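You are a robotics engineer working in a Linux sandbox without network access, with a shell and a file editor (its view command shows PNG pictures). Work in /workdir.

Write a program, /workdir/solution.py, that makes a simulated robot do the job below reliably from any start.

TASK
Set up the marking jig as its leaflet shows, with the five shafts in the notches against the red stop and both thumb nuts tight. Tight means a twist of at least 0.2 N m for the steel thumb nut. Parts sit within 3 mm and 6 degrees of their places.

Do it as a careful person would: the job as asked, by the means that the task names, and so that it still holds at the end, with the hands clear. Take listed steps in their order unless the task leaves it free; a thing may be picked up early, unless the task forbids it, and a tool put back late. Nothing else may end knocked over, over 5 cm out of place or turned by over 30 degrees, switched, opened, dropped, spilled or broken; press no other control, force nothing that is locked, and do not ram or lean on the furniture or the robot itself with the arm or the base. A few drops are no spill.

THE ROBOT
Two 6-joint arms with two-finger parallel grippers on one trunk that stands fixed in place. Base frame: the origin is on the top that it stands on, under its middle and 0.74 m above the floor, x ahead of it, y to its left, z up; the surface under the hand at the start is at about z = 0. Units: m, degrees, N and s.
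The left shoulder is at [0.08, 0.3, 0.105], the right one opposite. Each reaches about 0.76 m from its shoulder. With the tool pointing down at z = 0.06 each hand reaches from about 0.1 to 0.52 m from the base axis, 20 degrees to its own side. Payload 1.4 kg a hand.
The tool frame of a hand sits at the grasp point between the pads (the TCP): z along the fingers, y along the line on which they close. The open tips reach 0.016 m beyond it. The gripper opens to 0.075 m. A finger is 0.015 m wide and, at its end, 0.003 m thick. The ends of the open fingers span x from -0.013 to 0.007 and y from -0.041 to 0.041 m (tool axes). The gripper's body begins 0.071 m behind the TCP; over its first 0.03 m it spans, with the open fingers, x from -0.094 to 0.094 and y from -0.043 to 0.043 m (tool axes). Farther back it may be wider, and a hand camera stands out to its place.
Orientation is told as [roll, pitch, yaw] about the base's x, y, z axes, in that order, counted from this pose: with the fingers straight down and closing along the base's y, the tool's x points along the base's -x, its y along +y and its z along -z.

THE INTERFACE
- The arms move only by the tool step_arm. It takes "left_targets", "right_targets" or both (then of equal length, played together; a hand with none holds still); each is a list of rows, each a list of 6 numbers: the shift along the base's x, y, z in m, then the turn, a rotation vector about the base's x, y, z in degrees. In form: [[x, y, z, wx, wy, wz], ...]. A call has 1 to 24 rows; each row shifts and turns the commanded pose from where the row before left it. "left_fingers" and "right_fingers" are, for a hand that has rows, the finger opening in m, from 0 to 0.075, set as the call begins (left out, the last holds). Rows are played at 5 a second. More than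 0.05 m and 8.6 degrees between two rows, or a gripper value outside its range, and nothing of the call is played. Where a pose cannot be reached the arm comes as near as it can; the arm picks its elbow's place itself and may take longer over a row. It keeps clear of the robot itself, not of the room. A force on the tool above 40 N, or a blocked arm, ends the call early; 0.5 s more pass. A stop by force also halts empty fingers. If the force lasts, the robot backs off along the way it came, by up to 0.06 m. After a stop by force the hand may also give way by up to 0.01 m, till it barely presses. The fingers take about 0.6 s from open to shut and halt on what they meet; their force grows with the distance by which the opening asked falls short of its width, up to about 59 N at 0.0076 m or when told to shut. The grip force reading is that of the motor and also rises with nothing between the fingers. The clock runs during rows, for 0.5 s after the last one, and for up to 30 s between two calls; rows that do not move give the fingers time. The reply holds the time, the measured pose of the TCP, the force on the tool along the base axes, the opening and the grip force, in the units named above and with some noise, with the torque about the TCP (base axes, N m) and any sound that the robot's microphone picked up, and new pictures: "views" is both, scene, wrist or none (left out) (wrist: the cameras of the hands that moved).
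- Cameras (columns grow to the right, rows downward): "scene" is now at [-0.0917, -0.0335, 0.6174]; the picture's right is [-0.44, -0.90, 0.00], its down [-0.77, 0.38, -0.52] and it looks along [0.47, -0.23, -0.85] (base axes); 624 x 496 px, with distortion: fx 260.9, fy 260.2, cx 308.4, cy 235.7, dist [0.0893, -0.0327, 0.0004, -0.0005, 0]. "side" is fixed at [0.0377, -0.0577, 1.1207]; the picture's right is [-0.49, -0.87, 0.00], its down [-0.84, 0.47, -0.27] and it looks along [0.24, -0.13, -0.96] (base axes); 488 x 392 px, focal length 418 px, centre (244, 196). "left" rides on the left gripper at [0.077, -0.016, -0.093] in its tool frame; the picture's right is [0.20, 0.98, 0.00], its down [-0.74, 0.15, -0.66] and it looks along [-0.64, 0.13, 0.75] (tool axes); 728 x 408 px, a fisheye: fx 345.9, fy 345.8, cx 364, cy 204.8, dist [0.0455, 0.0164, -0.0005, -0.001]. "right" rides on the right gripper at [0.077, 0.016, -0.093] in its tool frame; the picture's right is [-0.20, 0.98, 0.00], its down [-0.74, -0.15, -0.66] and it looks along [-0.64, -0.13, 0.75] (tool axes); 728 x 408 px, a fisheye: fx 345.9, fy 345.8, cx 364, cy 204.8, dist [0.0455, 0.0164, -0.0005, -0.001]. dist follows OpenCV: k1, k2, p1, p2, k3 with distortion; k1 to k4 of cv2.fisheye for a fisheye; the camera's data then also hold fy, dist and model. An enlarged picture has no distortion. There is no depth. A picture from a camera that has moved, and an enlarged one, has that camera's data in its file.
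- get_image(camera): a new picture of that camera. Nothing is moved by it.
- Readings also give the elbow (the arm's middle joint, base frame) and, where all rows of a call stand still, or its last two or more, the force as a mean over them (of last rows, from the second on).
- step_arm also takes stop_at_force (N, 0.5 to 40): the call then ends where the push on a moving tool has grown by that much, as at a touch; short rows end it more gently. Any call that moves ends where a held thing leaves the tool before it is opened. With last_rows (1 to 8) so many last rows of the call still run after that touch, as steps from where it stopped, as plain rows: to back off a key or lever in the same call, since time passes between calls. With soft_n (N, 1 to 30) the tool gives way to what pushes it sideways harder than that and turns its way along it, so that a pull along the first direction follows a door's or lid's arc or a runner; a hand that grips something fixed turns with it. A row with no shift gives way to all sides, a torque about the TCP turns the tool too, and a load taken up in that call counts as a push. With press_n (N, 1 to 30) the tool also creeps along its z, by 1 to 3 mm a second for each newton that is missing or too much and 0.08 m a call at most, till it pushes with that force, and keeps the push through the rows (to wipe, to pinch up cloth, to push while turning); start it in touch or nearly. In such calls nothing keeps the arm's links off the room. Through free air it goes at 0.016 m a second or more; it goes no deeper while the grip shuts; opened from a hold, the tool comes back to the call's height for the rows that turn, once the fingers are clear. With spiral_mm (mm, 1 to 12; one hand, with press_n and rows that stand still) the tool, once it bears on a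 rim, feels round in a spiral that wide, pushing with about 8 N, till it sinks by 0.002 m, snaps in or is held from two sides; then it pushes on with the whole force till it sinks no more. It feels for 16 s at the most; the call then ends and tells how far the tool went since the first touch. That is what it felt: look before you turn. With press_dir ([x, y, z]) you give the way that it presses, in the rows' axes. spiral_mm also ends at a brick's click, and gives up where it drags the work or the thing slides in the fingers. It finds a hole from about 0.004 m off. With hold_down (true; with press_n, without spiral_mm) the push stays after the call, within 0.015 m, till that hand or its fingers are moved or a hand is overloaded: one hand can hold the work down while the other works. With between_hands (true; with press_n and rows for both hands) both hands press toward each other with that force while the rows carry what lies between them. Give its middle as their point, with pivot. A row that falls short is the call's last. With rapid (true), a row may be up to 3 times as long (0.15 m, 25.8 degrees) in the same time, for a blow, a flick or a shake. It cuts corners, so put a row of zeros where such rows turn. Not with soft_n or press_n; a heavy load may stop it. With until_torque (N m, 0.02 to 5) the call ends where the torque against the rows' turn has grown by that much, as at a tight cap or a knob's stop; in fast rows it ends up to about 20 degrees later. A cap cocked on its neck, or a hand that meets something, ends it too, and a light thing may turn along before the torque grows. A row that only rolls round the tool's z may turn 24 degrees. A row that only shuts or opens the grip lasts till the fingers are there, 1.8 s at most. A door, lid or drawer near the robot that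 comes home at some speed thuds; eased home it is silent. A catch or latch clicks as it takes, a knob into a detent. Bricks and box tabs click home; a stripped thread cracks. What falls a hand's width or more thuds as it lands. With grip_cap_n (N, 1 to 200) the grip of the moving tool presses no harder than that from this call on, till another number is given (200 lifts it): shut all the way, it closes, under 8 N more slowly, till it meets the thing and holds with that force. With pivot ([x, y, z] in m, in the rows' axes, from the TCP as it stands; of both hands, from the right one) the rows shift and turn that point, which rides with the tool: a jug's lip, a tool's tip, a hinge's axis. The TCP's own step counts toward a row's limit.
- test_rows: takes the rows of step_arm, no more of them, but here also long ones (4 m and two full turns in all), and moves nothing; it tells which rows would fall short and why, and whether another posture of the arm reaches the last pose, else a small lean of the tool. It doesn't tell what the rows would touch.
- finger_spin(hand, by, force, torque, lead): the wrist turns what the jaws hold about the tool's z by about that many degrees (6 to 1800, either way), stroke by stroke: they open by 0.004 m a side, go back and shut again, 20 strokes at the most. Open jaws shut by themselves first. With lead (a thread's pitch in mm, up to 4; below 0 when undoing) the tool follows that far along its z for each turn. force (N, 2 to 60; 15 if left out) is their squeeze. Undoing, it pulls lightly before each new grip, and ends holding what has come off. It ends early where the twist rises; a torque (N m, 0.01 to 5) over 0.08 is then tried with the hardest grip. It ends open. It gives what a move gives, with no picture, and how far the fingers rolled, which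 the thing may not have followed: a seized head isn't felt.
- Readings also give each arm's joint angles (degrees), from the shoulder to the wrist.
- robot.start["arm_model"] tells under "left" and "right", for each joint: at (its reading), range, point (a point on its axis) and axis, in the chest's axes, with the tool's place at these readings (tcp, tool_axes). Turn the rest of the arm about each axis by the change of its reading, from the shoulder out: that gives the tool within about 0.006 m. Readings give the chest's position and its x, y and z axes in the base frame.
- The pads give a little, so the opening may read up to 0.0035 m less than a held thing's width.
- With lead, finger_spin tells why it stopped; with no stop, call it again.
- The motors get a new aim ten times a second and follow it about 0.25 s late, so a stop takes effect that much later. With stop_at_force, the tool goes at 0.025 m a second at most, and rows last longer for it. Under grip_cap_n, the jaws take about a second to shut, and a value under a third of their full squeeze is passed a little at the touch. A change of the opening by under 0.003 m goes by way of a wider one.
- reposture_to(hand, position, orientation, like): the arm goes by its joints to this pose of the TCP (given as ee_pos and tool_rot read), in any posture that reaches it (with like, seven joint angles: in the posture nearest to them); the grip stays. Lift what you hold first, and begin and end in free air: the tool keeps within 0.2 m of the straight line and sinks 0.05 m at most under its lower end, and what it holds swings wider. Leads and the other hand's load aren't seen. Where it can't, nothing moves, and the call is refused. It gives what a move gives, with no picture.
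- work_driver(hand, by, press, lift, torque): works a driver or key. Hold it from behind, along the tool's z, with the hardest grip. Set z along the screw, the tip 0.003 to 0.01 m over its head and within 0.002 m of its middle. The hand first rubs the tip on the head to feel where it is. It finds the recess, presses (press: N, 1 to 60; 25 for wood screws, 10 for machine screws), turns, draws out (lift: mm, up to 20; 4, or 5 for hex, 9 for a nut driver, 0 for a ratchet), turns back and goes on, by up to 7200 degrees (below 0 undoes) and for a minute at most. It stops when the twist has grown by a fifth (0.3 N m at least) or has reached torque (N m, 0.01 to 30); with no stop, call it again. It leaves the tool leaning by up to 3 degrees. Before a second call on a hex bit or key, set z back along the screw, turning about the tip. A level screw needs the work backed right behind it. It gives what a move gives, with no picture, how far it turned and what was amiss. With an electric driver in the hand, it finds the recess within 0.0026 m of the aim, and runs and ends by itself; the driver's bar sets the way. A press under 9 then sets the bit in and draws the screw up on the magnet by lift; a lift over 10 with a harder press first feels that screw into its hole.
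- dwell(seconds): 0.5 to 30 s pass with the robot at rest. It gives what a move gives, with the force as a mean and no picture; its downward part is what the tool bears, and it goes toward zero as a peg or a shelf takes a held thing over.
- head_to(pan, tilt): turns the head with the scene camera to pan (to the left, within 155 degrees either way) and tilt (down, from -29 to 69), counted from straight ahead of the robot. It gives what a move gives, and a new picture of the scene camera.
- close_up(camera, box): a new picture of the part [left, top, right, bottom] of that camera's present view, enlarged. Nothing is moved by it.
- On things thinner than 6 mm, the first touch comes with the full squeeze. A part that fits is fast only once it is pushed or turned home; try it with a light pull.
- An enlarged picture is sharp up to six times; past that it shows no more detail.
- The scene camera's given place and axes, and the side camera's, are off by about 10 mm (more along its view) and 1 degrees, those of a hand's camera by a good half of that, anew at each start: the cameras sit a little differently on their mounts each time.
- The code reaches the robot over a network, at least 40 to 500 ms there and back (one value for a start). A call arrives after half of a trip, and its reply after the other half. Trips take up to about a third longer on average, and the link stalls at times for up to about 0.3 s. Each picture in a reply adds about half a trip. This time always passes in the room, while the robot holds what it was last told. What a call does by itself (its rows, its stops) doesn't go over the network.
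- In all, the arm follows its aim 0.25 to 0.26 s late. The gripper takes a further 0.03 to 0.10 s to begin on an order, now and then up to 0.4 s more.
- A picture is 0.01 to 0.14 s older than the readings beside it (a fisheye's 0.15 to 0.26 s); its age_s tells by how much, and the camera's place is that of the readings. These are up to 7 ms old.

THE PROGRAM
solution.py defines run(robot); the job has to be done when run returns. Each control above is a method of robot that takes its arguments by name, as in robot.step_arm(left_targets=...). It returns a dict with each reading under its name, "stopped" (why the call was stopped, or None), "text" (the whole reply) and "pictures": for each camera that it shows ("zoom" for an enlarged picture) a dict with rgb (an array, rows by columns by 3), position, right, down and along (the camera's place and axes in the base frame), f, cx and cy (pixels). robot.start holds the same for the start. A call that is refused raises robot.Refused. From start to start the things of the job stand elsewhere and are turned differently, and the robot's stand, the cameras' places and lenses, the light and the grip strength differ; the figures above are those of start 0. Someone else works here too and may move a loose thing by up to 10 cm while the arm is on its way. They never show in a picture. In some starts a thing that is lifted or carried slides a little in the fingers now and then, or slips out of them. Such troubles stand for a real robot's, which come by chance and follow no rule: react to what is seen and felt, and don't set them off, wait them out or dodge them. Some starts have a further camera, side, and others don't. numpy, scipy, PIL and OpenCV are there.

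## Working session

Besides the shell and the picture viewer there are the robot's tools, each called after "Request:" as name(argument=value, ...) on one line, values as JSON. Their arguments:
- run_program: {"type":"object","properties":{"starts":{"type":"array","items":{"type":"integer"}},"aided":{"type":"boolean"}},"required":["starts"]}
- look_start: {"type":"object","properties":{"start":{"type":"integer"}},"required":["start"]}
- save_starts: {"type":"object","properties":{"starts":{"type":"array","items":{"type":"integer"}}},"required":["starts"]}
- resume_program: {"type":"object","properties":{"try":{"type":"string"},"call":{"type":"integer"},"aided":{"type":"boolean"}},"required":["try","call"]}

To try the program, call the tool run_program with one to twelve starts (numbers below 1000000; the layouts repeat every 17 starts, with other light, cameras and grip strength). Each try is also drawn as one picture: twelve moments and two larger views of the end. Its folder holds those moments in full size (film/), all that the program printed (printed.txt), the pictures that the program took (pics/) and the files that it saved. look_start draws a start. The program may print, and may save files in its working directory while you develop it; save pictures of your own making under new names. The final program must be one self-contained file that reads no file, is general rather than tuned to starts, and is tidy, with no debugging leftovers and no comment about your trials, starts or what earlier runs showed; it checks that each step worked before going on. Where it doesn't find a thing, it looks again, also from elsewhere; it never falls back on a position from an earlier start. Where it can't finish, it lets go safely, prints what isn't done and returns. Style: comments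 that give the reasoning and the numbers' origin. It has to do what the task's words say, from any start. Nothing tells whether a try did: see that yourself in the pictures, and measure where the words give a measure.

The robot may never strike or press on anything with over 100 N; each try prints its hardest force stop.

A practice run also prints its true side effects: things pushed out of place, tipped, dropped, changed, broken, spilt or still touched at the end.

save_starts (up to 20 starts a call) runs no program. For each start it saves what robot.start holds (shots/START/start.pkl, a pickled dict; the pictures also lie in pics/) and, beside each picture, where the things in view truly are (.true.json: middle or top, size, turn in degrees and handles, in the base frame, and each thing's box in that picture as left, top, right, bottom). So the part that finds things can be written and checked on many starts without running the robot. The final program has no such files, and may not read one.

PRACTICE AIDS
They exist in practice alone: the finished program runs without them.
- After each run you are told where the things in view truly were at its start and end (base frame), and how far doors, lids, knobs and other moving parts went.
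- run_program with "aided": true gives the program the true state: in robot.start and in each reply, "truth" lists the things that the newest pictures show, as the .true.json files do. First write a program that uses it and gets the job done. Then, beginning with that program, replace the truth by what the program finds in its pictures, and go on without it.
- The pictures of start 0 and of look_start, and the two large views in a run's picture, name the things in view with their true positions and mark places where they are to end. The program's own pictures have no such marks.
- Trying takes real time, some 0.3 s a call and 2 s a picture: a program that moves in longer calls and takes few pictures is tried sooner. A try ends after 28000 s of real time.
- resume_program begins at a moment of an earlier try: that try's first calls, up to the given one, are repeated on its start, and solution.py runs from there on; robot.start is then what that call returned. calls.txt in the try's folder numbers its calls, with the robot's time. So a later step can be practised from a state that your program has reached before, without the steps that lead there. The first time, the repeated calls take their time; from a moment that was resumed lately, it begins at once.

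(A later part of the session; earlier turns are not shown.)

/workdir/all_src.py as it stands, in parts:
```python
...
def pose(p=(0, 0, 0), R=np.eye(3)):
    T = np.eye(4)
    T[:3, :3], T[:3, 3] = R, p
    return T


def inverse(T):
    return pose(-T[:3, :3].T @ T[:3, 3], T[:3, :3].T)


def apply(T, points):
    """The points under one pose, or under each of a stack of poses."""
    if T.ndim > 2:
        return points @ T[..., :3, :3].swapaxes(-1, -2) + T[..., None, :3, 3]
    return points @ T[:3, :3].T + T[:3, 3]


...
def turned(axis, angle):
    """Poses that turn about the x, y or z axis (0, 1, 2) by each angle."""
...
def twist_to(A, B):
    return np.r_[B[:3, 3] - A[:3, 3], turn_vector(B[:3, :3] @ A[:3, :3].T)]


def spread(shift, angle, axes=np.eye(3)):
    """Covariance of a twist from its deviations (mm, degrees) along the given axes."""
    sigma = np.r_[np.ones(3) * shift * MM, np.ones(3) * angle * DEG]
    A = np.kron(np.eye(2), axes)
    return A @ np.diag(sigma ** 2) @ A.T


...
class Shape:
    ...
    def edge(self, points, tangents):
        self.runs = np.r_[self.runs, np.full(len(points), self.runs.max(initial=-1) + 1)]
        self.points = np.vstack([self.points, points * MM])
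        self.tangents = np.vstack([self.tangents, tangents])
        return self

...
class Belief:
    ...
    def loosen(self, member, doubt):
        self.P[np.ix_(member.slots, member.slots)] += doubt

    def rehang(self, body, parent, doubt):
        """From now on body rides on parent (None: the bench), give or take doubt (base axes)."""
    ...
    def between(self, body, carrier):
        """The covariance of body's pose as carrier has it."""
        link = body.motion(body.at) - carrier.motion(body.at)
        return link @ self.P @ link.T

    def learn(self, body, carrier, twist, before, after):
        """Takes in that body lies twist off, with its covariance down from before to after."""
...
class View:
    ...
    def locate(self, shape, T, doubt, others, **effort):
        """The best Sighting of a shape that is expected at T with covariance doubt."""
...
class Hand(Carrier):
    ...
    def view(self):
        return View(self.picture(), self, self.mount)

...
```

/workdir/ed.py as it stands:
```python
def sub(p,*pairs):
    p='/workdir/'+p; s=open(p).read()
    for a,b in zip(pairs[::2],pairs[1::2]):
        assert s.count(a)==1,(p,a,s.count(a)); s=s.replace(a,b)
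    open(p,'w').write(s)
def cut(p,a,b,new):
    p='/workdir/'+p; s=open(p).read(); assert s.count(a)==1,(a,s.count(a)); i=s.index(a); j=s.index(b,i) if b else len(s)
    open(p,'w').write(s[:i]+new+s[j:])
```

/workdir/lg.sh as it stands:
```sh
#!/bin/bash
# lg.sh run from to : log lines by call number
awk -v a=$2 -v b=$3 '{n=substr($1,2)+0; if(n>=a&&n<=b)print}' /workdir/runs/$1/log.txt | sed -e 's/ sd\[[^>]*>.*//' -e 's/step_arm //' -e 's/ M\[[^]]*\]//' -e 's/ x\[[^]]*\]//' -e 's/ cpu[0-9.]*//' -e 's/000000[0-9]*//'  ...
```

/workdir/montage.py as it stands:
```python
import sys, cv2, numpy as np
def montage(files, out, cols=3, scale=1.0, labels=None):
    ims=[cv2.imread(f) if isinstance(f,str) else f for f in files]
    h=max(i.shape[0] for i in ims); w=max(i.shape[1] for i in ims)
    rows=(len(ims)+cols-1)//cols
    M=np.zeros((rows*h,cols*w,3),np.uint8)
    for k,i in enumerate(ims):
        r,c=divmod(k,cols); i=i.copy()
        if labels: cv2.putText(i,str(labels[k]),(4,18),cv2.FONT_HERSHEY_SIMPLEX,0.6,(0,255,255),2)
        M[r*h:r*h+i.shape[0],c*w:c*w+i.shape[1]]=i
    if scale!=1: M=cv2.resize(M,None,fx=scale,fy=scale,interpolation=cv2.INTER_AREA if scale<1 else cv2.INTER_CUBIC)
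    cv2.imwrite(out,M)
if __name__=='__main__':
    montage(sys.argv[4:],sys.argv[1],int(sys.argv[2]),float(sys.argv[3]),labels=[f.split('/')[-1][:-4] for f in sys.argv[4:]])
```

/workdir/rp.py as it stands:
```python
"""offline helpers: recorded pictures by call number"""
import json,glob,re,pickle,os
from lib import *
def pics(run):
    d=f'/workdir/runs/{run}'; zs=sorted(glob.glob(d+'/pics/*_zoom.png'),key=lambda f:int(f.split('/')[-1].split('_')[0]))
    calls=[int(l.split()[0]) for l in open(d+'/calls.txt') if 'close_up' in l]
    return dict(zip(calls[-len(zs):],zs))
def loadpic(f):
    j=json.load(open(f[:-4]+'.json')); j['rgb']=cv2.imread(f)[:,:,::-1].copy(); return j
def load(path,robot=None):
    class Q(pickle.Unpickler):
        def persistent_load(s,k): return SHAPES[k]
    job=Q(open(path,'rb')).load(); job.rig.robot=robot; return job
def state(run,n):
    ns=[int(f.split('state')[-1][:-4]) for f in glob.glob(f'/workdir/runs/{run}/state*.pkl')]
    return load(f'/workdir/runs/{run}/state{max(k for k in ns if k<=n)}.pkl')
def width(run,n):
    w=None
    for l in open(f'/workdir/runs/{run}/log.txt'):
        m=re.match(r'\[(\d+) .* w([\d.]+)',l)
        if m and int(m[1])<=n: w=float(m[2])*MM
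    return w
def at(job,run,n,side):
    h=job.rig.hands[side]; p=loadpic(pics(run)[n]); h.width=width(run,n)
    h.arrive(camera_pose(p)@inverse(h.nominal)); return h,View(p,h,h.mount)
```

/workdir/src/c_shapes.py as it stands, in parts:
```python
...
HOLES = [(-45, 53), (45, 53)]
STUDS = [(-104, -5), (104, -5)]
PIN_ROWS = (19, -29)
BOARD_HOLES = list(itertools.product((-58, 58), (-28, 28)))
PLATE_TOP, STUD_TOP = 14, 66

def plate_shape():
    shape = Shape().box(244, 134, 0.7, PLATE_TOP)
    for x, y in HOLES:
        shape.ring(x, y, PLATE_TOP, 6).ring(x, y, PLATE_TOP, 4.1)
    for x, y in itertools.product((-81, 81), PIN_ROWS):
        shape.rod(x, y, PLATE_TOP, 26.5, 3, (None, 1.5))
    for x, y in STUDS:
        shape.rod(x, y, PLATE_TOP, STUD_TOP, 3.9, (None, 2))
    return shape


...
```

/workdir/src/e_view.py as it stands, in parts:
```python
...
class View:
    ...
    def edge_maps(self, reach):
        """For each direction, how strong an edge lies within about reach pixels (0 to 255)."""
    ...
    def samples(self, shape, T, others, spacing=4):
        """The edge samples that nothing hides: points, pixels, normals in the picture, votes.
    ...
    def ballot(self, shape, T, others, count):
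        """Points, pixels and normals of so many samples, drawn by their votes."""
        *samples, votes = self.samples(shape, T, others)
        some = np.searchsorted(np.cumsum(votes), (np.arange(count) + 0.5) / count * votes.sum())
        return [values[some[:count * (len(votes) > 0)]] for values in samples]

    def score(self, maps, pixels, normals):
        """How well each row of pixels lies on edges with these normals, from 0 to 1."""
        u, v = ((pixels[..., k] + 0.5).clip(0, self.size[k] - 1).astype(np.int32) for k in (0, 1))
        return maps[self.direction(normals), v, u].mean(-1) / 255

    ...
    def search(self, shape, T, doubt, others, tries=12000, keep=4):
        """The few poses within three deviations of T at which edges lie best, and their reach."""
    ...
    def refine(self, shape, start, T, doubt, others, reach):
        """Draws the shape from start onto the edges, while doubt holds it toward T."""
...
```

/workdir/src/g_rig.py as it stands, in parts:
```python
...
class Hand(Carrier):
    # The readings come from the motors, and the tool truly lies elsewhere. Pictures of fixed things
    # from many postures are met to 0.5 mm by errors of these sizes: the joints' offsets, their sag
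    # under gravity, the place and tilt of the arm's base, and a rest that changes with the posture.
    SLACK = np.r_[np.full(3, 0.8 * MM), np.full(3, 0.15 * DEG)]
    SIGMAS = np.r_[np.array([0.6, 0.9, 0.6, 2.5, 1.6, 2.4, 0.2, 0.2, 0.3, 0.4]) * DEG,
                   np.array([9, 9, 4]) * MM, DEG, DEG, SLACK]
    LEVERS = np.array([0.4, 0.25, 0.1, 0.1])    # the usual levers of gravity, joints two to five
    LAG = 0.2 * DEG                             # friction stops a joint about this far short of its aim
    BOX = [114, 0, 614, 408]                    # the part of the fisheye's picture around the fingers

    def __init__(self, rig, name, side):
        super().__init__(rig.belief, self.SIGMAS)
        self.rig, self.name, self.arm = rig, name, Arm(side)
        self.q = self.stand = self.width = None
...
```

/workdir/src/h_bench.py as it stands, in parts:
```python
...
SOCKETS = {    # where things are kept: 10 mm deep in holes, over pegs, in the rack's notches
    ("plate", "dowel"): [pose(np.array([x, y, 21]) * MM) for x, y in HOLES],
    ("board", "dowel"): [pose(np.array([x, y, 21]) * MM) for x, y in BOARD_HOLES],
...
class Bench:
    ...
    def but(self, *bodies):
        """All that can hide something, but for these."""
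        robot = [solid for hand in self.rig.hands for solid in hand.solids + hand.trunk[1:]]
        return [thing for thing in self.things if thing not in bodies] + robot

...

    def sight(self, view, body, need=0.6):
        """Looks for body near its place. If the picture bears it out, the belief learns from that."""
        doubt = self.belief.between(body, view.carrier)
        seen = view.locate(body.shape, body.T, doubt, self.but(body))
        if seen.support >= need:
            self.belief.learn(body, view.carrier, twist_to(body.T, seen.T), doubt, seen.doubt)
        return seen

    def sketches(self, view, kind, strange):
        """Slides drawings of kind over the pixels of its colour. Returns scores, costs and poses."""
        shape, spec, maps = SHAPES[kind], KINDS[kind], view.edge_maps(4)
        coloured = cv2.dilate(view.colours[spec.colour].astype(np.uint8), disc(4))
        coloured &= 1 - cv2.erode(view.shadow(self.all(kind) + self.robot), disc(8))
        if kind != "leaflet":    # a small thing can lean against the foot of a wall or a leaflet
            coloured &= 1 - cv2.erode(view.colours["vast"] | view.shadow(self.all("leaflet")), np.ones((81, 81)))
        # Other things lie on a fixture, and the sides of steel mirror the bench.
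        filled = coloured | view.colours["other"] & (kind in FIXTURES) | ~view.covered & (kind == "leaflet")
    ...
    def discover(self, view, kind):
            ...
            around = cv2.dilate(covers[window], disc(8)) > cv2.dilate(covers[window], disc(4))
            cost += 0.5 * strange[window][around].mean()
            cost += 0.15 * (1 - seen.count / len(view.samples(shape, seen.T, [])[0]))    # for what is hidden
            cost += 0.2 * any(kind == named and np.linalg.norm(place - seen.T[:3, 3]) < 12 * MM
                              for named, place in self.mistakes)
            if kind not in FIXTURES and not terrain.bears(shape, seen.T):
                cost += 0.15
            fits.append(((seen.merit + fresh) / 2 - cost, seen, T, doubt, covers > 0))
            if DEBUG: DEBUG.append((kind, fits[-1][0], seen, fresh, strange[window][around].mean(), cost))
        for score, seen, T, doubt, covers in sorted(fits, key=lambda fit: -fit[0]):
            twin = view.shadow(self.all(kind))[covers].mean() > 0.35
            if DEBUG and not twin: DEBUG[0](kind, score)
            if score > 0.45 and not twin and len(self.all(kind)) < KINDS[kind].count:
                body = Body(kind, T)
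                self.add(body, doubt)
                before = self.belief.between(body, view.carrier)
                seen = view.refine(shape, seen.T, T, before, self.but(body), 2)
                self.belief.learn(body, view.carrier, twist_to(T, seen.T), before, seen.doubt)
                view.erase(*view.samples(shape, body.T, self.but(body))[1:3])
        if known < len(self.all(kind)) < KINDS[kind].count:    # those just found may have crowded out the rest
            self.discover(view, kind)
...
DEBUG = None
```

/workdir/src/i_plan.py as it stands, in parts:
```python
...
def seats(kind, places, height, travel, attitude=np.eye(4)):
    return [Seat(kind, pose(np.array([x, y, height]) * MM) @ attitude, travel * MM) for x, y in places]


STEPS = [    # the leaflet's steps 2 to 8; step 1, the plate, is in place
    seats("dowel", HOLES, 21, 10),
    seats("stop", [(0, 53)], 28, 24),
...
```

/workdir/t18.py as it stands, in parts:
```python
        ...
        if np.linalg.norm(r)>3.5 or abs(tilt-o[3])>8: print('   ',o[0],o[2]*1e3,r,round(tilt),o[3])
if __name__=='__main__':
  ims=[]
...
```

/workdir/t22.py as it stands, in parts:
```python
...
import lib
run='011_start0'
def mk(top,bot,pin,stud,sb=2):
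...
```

View /workdir/v/m1.png

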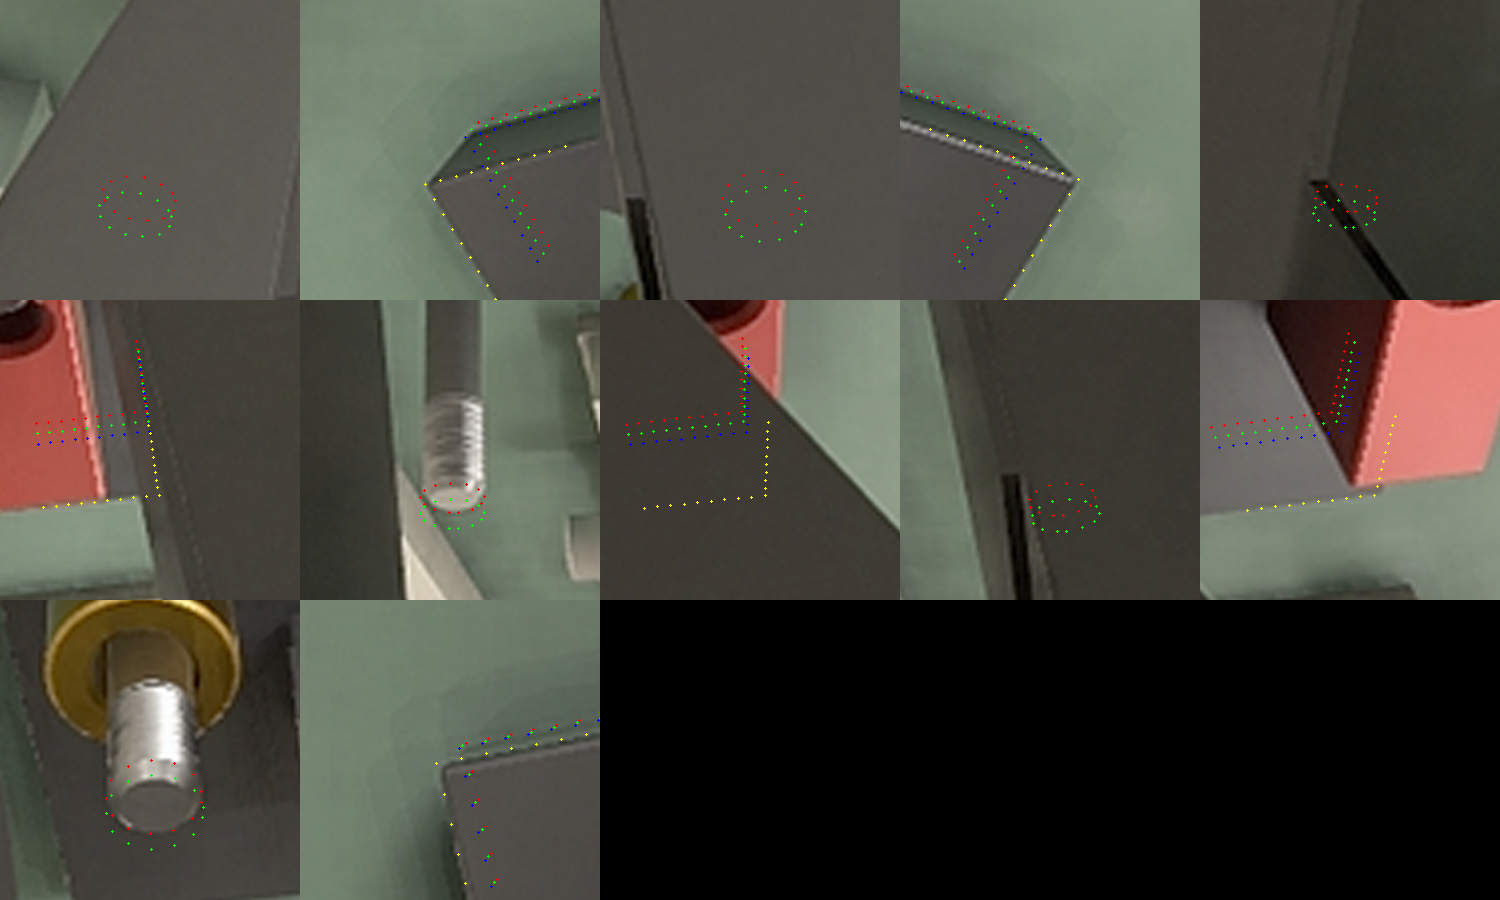

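```bash
cd /workdir && python3 - <<'EOF'
from ed import *
sub('src/c_shapes.py','PLATE_TOP, STUD_TOP = 14, 66','PLATE_TOP, STUD_TOP = 16, 66',
 'box(244, 134, 0.7, PLATE_TOP)','box(244, 134, 2.2, PLATE_TOP)','PLATE_TOP, 26.5, 3,','PLATE_TOP, 28.5, 3,','3.9, (None, 2))','3.9, (None, 1.3))')
sub('src/h_bench.py','''("plate", "dowel"): [pose(np.array([x, y, 21]) * MM) for x, y in HOLES],''','''("plate", "dowel"): [pose(np.array([x, y, 22]) * MM) for x, y in HOLES],''')
cut('src/i_plan.py','    seats("dowel", HOLES, 21, 10),',']\n\x00' if False else None,'''    seats("dowel", HOLES, 22, 11),
    seats("stop", [(0, 53)], 30, 23),
    seats("rail", [(0, y) for y in PIN_ROWS], 27, 13),
    seats("sleeve", STUDS, 31.5, 50),
    seats("shaft", [(x, -4.5) for x in NOTCHES], 39.5, 5, turned(0, np.pi / 2)),
    seats("bar", [(0, -5)], 53, 19),
    seats("nut", STUDS, 68.5, 7),
]
''')
EOF
./lg.sh 011_start7 20 72 '@@@'; ./lg.sh 011_start12 20 72 '  \. '; python3 montage.py v/m1.png 3 0.7 runs/011_start7/k*.jpg runs/011_start12/k*.jpg
```

```text
[20 13s] THINGS plate[250 -199 0] board[396 20 -0] rack[262 15 -0] leaflet[512 -234 0] leaflet[508 488 0] bar[252 -305 6] stop[402 -543 14] rail[165 -489 11] rail[244 -437 11] shaft[205 125 6] shaft[201 -90 6] 
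[20 13s] SAVED leg
[20 13s] LEG dowel left cost0.1 last=True from[425 78 20] tilt7 to[209 -143 21] tilt8 grip[1 2 18]
[20 13s] PICK
[21 49s]   . left_fingers=0.018 l12[68.4 0.5 -329.8 -0.3 80.9 0.4] ->[315.2 302.2 184.9][0.3 -30.3 0.0] F[-0 -0 -0] w18.2 
[22 53s]   . left_fingers=0.018 l17[108.7 -223.9 -66.7 13.0 19.1 -33.1] ->[422.8 77.7 119.6][0.7 -7.2 -33.2] F[-3 1 -0] w18.2 
[23 53s]     see board s0.64 n338 z2.1 off[13.7 -3.1 -5.7 -0.1 -4.0 -1.0]
[23 53s]     see sleeve s0.29 n86 z1.2 off[0.7 0.2 -0.4 -0.0 0.3 -0.1]
[23 53s]     see nut s0.30 n80 z2.4 off[1.2 0.1 -2.6 0.4 -0.4 0.0]
[23 53s]     see dowel s0.62 n25 z2.8 off[4.2 -0.6 -0.1 -0.2 0.7 -0.0]
[23 53s]   look tool[416.7 80.9 123.9] dowel@plate[162.4 285.5 20.5] z[0.014 -0.004 1.000] TRUE[160.5 284.9 21.0] tilt0
[24 55s]   .  l3[13.4 0.7 -59.1 -0.4 -3.4 -0.2] ->[436.4 76.3 55.9][1.8 -9.8 -33.7] F[-2 1 0] w18.2 
[25 55s]     see board s0.31 n283 z1.8 off[0.5 -1.7 0.5 -0.2 0.1 -0.0]
[25 55s]     see sleeve s0.05 n102 z0.3 off[0.4 0.1 0.1 0.0 0.1 -0.0]
[25 55s]     see nut s0.26 n92 z2.3 off[3.2 0.5 -0.4 0.2 0.3 0.1]
[25 55s]     see dowel s0.44 n30 z0.8 off[0.9 0.5 0.2 -0.2 0.2 -0.0]
[25 55s] TROUBLE the dowel is not where it was
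[25 55s]   look tool[429.7 78.7 59.5] dowel@plate[162.4 285.5 20.5] z[0.014 -0.004 1.000] TRUE[160.5 284.9 21.0] tilt0
[25 55s] Traceback (most recent call last):
[20 14s] THINGS plate[270 -14 1] board[439 303 -1] rack[304 231 0] leaflet[525 67 1] bar[457 -2 6] stop[431 -225 14] rail[198 -185 11] rail[243 -309 11] shaft[211 455 6] shaft[110 144 6] shaft[304 231 20] shaft
[20 14s] SAVED leg
[20 14s] LEG dowel left cost0.0 last=True from[420 365 20] tilt0 to[227 40 22] tilt0 grip[-0 1 18]
[20 14s] PICK
[23 53s]     see board s0.89 n386 z3.6 off[1.5 17.5 -1.8 2.8 -5.2 -1.9]
[23 53s]     see sleeve s0.63 n88 z2.0 off[-0.7 -0.1 1.7 0.3 -0.1 -0.1]
[23 53s]     see nut s0.63 n95 z1.3 off[0.1 -0.3 0.6 -0.1 -0.1 0.0]
[23 53s]     see dowel s0.71 n24 z0.6 off[-0.4 0.3 -0.1 -0.4 -0.5 -0.0]
[23 53s]   look tool[425.4 353.6 116.4] dowel@plate[139.6 382.8 19.5] z[-0.005 0.007 1.000] TRUE[141.3 382.5 21.0] tilt0
[25 55s]     see board s0.86 n356 z2.2 off[0.5 1.0 1.0 0.1 -0.3 -0.0]
[25 55s]     see sleeve s0.59 n102 z1.8 off[0.4 0.2 -0.7 0.1 0.1 0.3]
[25 55s]     see nut s0.63 n38 z0.8 off[-0.1 -0.0 0.3 0.2 0.1 0.0]
[25 55s]     see dowel s0.72 n28 z0.3 off[0.1 -0.1 -0.0 0.3 -0.0 0.0]
[25 55s]   look tool[418.8 364.1 63.3] dowel@plate[139.9 382.8 19.4] z[-0.005 0.002 1.000] TRUE[141.3 382.5 21.0] tilt0
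[30 62s]     see dowel* s0.41 n24 z1.2 off[0.4 0.7 0.4 -0.5 -1.0 -0.0]
[30 62s]     see dowel* s0.54 n33 z3.1 off[3.5 -1.4 5.0 2.2 -5.0 0.1]
[30 62s]     see board s0.85 n337 z1.1 off[-0.8 -0.1 0.3 0.1 -0.2 -0.1]
[30 62s]     see sleeve s0.63 n104 z1.8 off[0.4 0.3 -0.7 -0.1 0.2 -0.0]
[30 62s]     see dowel s0.53 n28 z0.9 off[0.4 0.4 -0.3 0.0 -0.1 0.0]
[30 62s]   look tool[419.9 365.5 59.7] held[-4.4 -2.3 11.8] z[0.09 -0.02 -1.00] dowel@plate[145.3 382.4 47.1] z[-0.086 -0.042 0.995] TRUE[141.3 383.5 43.0] tilt0
[30 62s] INSERT
[32 66s]     see dowel* s0.40 n32 z0.4 off[0.0 0.0 0.1 0.1 -0.1 -0.0]
[32 66s]     see dowel* s0.34 n27 z0.7 off[0.3 -0.5 0.5 -1.9 -1.5 0.1]
[32 66s]     see rail s0.27 n235 z3.0 off[2.3 -7.5 15.0 -1.6 0.4 -0.0]
[32 66s]     see rack s0.71 n290 z3.7 off[-2.3 -11.1 0.8 -1.2 0.1 0.2]
[32 66s]     see plate s0.35 n569 z3.7 off[-1.9 -0.4 3.7 -0.8 0.1 -0.3]
[32 66s] TROUBLE the plate is not where it was
[32 66s]   look tool[226.8 54.4 64.4] held[-4.2 -2.4 11.5] z[0.10 -0.02 -1.00] dowel@plate[-45.7 64.2 51.7] z[-0.004 -0.023 1.000] TRUE[-44.2 70.2 43.0] tilt7
[32 66s] Traceback (most recent call last):
```

View /workdir/v/m1.png

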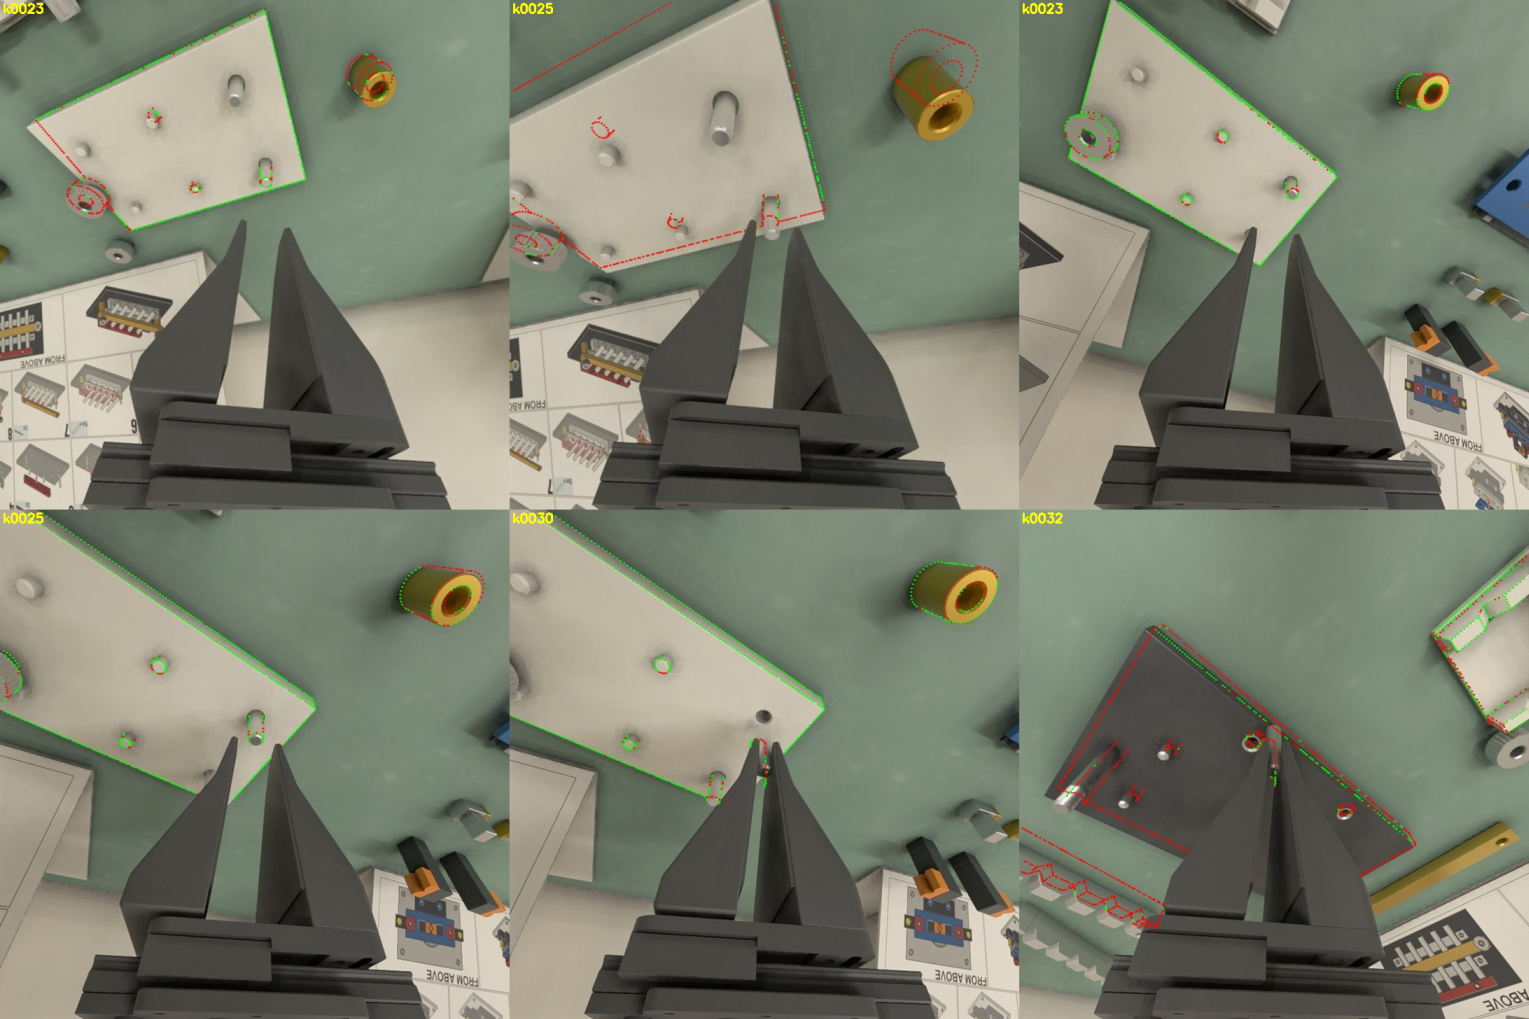

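```bash
cd /workdir && python3 - <<'EOF'
from ed import *
sub('src/e_view.py','''    def score(self, maps, pixels, normals):''','''    def scenery(self, things, others):
        """The visible edges of several things as one shape, in the frame of the first."""
        shape, into = Shape(), inverse(things[0].T)
        for thing in things:
            hiding = [other for other in others if other is not thing]
            count = int(self.samples(thing.shape, thing.T, hiding)[3].sum())
            for point, _, (u, v) in zip(*self.ballot(thing.shape, thing.T, hiding, count)):
                shape.edge(apply(into, point[None]) / MM, (into @ self.T)[:3, :3] @ [v, -u, 0])
        shape.reach = 0    # it hides nothing
        return shape

    def score(self, maps, pixels, normals):''')
EOF
cat > t23.py <<'EOF'
from rp import *
import time,sys
def near_things(bench,view,hand):
    near = [t for t in bench.things if t is not hand.held and t.kind != "leaflet" and np.linalg.norm(t.at - hand.T[:3, 3]) < 0.22 + t.shape.reach]
    counts = {t: view.samples(t.shape, t.T, bench.but(t))[3].sum() for t in near}
    return sorted([t for t in near if counts[t]>6],key=counts.get,reverse=True)
def cands(job,view,hand,extra,keep=10,off=np.zeros(6)):
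    bench=job.bench; near=near_things(bench,view,hand)
    sc=view.scenery(near,bench.but()); d=job.belief.between(near[0],hand)+extra
    T=near[0].T
    t=time.time(); starts,reach=view.search(sc,T,d,[],keep=keep); t1=time.time()
    out=[]
    for s in starts:
        seen=view.refine(sc,s,T,d,[],reach)
        _,px,n,_=view.samples(sc,seen.T,[])
        out.append((view.score(view.edge_maps(3),px,n),seen))
    print(' ',[t.kind for t in near],len(sc.points),'reach',reach,f'{t1-t:.2f} {time.time()-t1:.2f}s')
    for c,s in out: print(f'    c{c:.2f} s{s.support:.2f} z{s.surprise:.1f}',twist_to(T,s.T)*U)
if __name__=='__main__':
  for run,n,side,st in (('011_start7',23,0,20),('011_start12',23,0,20),('011_start0',23,1,20),('011_start12',32,0,20)):
    job=state(run,st); h,v=at(job,run,n,side); print(run,n)
    cands(job,v,h,spread(3,.5))
EOF
OMP_NUM_THREADS=1 python3 t23.py
```

```text
011_start7 23
  ['board', 'nut', 'sleeve', 'nut', 'dowel', 'dowel'] 160 reach 6 0.50 0.03s
    c0.64 s0.50 z1.6 [13.21 -2.85 -2.88  0.82  0.25 -1.05]
011_start12 23
  ['board', 'sleeve', 'nut', 'dowel', 'dowel', 'rack'] 136 reach 6 0.30 0.03s
    c0.78 s0.65 z3.1 [ 1.39 17.73 -1.86  2.23 -4.82 -1.89]
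011_start0 23
  ['rack', 'plate', 'board', 'shaft', 'shaft', 'sleeve', 'shaft', 'nut', 'dowel', 'dowel'] 435 reach 6 0.20 0.03s
    c0.83 s0.77 z2.5 [-3.03 29.23 -0.12  4.57 -1.83 -0.66]
011_start12 32
  ['plate', 'rail', 'rack', 'bar'] 281 reach 9 0.27 0.09s
    c0.50 s0.36 z2.6 [-16.2  -19.64   5.27  -3.7   -1.39  -1.79]
    c0.35 s0.26 z2.1 [ 11.92 -20.77   4.6   -5.37  -1.55  -1.  ]
    c0.31 s0.21 z2.4 [-6.04 -3.19 15.79 -2.48  0.47  3.72]
    c0.39 s0.32 z3.4 [ 24.25 -21.56  17.79  -2.72  -3.27  -5.51]
```

```bash
cd /workdir && python3 - <<'EOF'
from ed import *
sub('src/g_rig.py','np.array([0.6, 0.9, 0.6, 2.5, 1.6, 2.4, 0.2, 0.2, 0.3, 0.4]) * DEG,\n                   np.array([9, 9, 4]) * MM','np.array([1.0, 1.2, 1.2, 3, 2.2, 2.4, 0.4, 0.4, 0.5, 0.5]) * DEG,\n                   np.array([9, 9, 5]) * MM')
cut('src/h_bench.py','    def sight(self','    def sketches(','''    def sight(self, view, body, need=0.6, jump=None):
        """Looks for body near its place. If the picture bears it out, the belief learns from that.

        With jump, a covariance, it may also have slipped or been moved. In a wide search some
        pose always fits by chance, the more so for a small thing, so it has to fit much better.
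        """
        doubt, others = self.belief.between(body, view.carrier), self.but(body)
        seen = view.locate(body.shape, body.T, doubt, others)
        if jump is not None and seen.support < 0.85:
            far = view.locate(body.shape, body.T, doubt + jump, others)
            if far.support > max(seen.support + 0.1 + 2 / (far.count + 1), 0.55):
                self.belief.rehang(body, body.parent, jump)
                seen, doubt = far, doubt + jump
        if seen.support >= need:
            self.belief.learn(body, view.carrier, twist_to(body.T, seen.T), doubt, seen.doubt)
        return seen

    def orient(self, view, *without):
        """Fixes a hand's camera by what it sees of the bench. False if that is not as it should be.

        One thing alone may fit in a wrong pose, so all are first sought as one rigid scene.
        """
        hand = view.carrier
        near = [thing for thing in self.things if thing is not hand.held and thing.kind != "leaflet"
                and np.linalg.norm(thing.at - hand.T[:3, 3]) < 0.2 + thing.shape.reach]
        votes = {thing: view.samples(thing.shape, thing.T, self.but(thing))[3].sum() for thing in near}
        near = sorted((thing for thing in near if votes[thing] > 6), key=votes.get, reverse=True)
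        if sum(votes[thing] for thing in near if thing not in without) < 25:
            return True
        scenery, largest = view.scenery(near, self.but()), near[0]
        for share in (0, 0.1, 1):    # of its first doubt, which the arm gets back if the scene is not found
            self.belief.loosen(hand, share * np.diag(hand.SIGMAS ** 2))
            doubt = self.belief.between(largest, hand) + spread(1.2, 0.3)
            seen = view.locate(scenery, largest.T, doubt, [], keep=6)
            fit = view.score(view.edge_maps(3), *view.samples(scenery, seen.T, [])[1:3])
            if DEBUG: DEBUG('orient', share, fit, seen, twist_to(largest.T, seen.T), near)
            if fit > 0.5 and seen.surprise < 3.8 + share:
                self.belief.learn(largest, hand, twist_to(largest.T, seen.T), doubt, seen.doubt)
                for thing in near[:3]:
                    if thing not in without and votes[thing] > 12:
                        self.sight(view, thing, 0.62)
                return True
        return False

''')
sub('src/h_bench.py',"            if DEBUG: DEBUG.append((kind, fits[-1][0], seen, fresh, strange[window][around].mean(), cost))\n","",
 "            if DEBUG and not twin: DEBUG[0](kind, score)\n","            if DEBUG and not twin: DEBUG('found', kind, score, seen)\n")
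EOF
cat t19.py; cat t18.py
```

```text
import dat,pickle,time,sys
from lib import *
from t17 import Fake
def bench(s):
    V,t=dat.load(s); rig=Rig(Fake(V)); b=Bench(rig); L,b.clutter=pickle.load(open(f'data/b{s}.pkl','rb'))
    for k,T in L: b.things.append(Body(k,T))
    return b
def tilt(T): return round(np.degrees(np.arccos(np.clip(abs(T[2,2]),0,1))))
if __name__=='__main__':
  for s in map(int,sys.argv[1:]):
    b=bench(s); plate=b.all('plate')[0]; out=[]; t0=time.time()
    for step in STEPS:
      for seat in step:
        T=plate.T@seat.T; P=[Planner(b,x) for x in b.all(seat.kind) if x.parent is None]; txt=seat.kind+':'
        for n in range(5):
            leg=min((p.direct(T,seat.travel+.008) for p in P),key=lambda l:l.cost)
            if leg.cost>4: leg=min([leg]+[p.roundabout(T,seat.travel+.008) for p in P],key=lambda l:l.cost)
            if leg.cost==np.inf: txt+=f' FAIL(pick {[round(p.picks[0].min(),1) for p in P]} seat {P[0].options(T,seat.travel+.008)[0].min():.1f})'; break
            txt+=f" {leg.hand.name[0]}{leg.cost:.1f}({tilt(leg.part.T@leg.grip)},{tilt(leg.goal@leg.grip)})"
            if leg.last: break
            G=leg.goal; a=round(np.degrees(np.arccos(np.clip(G[2,2],-1,1)))); e=dict(RESTS.get(seat.kind,[])).get(a,a); txt+=f'>{a}@{G[0,3]:.2f},{G[1,3]:.2f}'
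            if e!=a: G=twisted(G,np.r_[0,0,0,unit(np.cross(Z,G[:3,2]))*(e-a)*DEG]); G[2,3]-=apply(G,leg.part.shape.hull)[:,2].min()
            leg.part.T=G; P=[Planner(b,leg.part)]
        leg.part.parent=plate; leg.part.T=T; out.append(txt)
    print(s,round(time.time()-t0),' | '.join(out),flush=True)
import lib
from t17 import *
def compare(b,t):
    out=[]; off=np.median([b.all(k)[0].at-truth_body(x).at for x in t for k in ('bar','stop','plate') if KIND.get(x['name'])==k and b.all(k)],0)*[1,1,0]
    for x in t:
        if x['name'] not in KIND: continue
        tb=truth_body(x); c=b.all(tb.kind)
        if not c: out.append((tb.kind,'MISSING')); continue
        m=min(c,key=lambda m:np.linalg.norm(m.at-tb.at-off)); out.append((tb.kind,m.at-tb.at,tb.at,x['tilt'],m))
    ok=[o for o in out if len(o)>2]
    good=[o for o in ok if np.linalg.norm(o[1]-off)<.02]
    A=np.array([[[1,0,-o[2][1]],[0,1,o[2][0]]] for o in good]).reshape(-1,3); d=np.array([o[1][:2] for o in good]).ravel()
    f=np.linalg.lstsq(A,d,rcond=None)[0]
    for o in out:
        if len(o)==2: print('   ',o); continue
        r=(o[1]-[f[0]-f[2]*o[2][1],f[1]+f[2]*o[2][0],0])*1e3; tilt=np.degrees(np.arccos(o[4].T[2,2]))
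        if o[0]=='shaft': tilt=abs(tilt-90)
        if np.linalg.norm(r)>3.5 or abs(tilt-o[3])>8: print('   ',o[0],o[2]*1e3,r,round(tilt),o[3])
if __name__=='__main__':
  ims=[]
  for s in map(int,sys.argv[1:]):
    rig,b,view,t=setup(s); log={}; t0=time.time(); tt=[]
    def dbg(kind,score):
        log.setdefault(kind,[]).append(round(float(score),2))
    lib.DEBUG=[dbg]
    for kind in KINDS: b.discover(view,kind); tt.append(round(time.time()-t0)); 
    b.chart(view); view.__dict__.pop('colours'); pickle.dump(([(x.kind,x.T) for x in b.things],b.clutter),open(f'data/b{s}.pkl','wb')); print(s,tt,' '.join(f"{k}{v[:KINDS[k].count]}{v[KINDS[k].count:][:1]}" for k,v in log.items()).replace('0.','.').replace(', ',' '))
    compare(b,t)
    import os
    for k in os.environ.get('K','').split():
        for d in sorted([d for d in lib.DEBUG[1:] if d[0]==k],key=lambda d:-d[1])[:16]: print(k,d[2].T[:3,3]*1e3,d[2].T[:3,2],np.array([d[1],d[2].support,d[3],d[4],d[5],d[2].surprise]),d[2].count)
    view.rgb=view.rgb.clip(0,255).astype('u1'); ims.append(draw(view,b.things,b.but(*b.things))[100:1050,400:2150])
  montage(ims[:4],'v/a.png',1 if len(ims)<3 else 2,1 if len(ims)<3 else 0.57)
```

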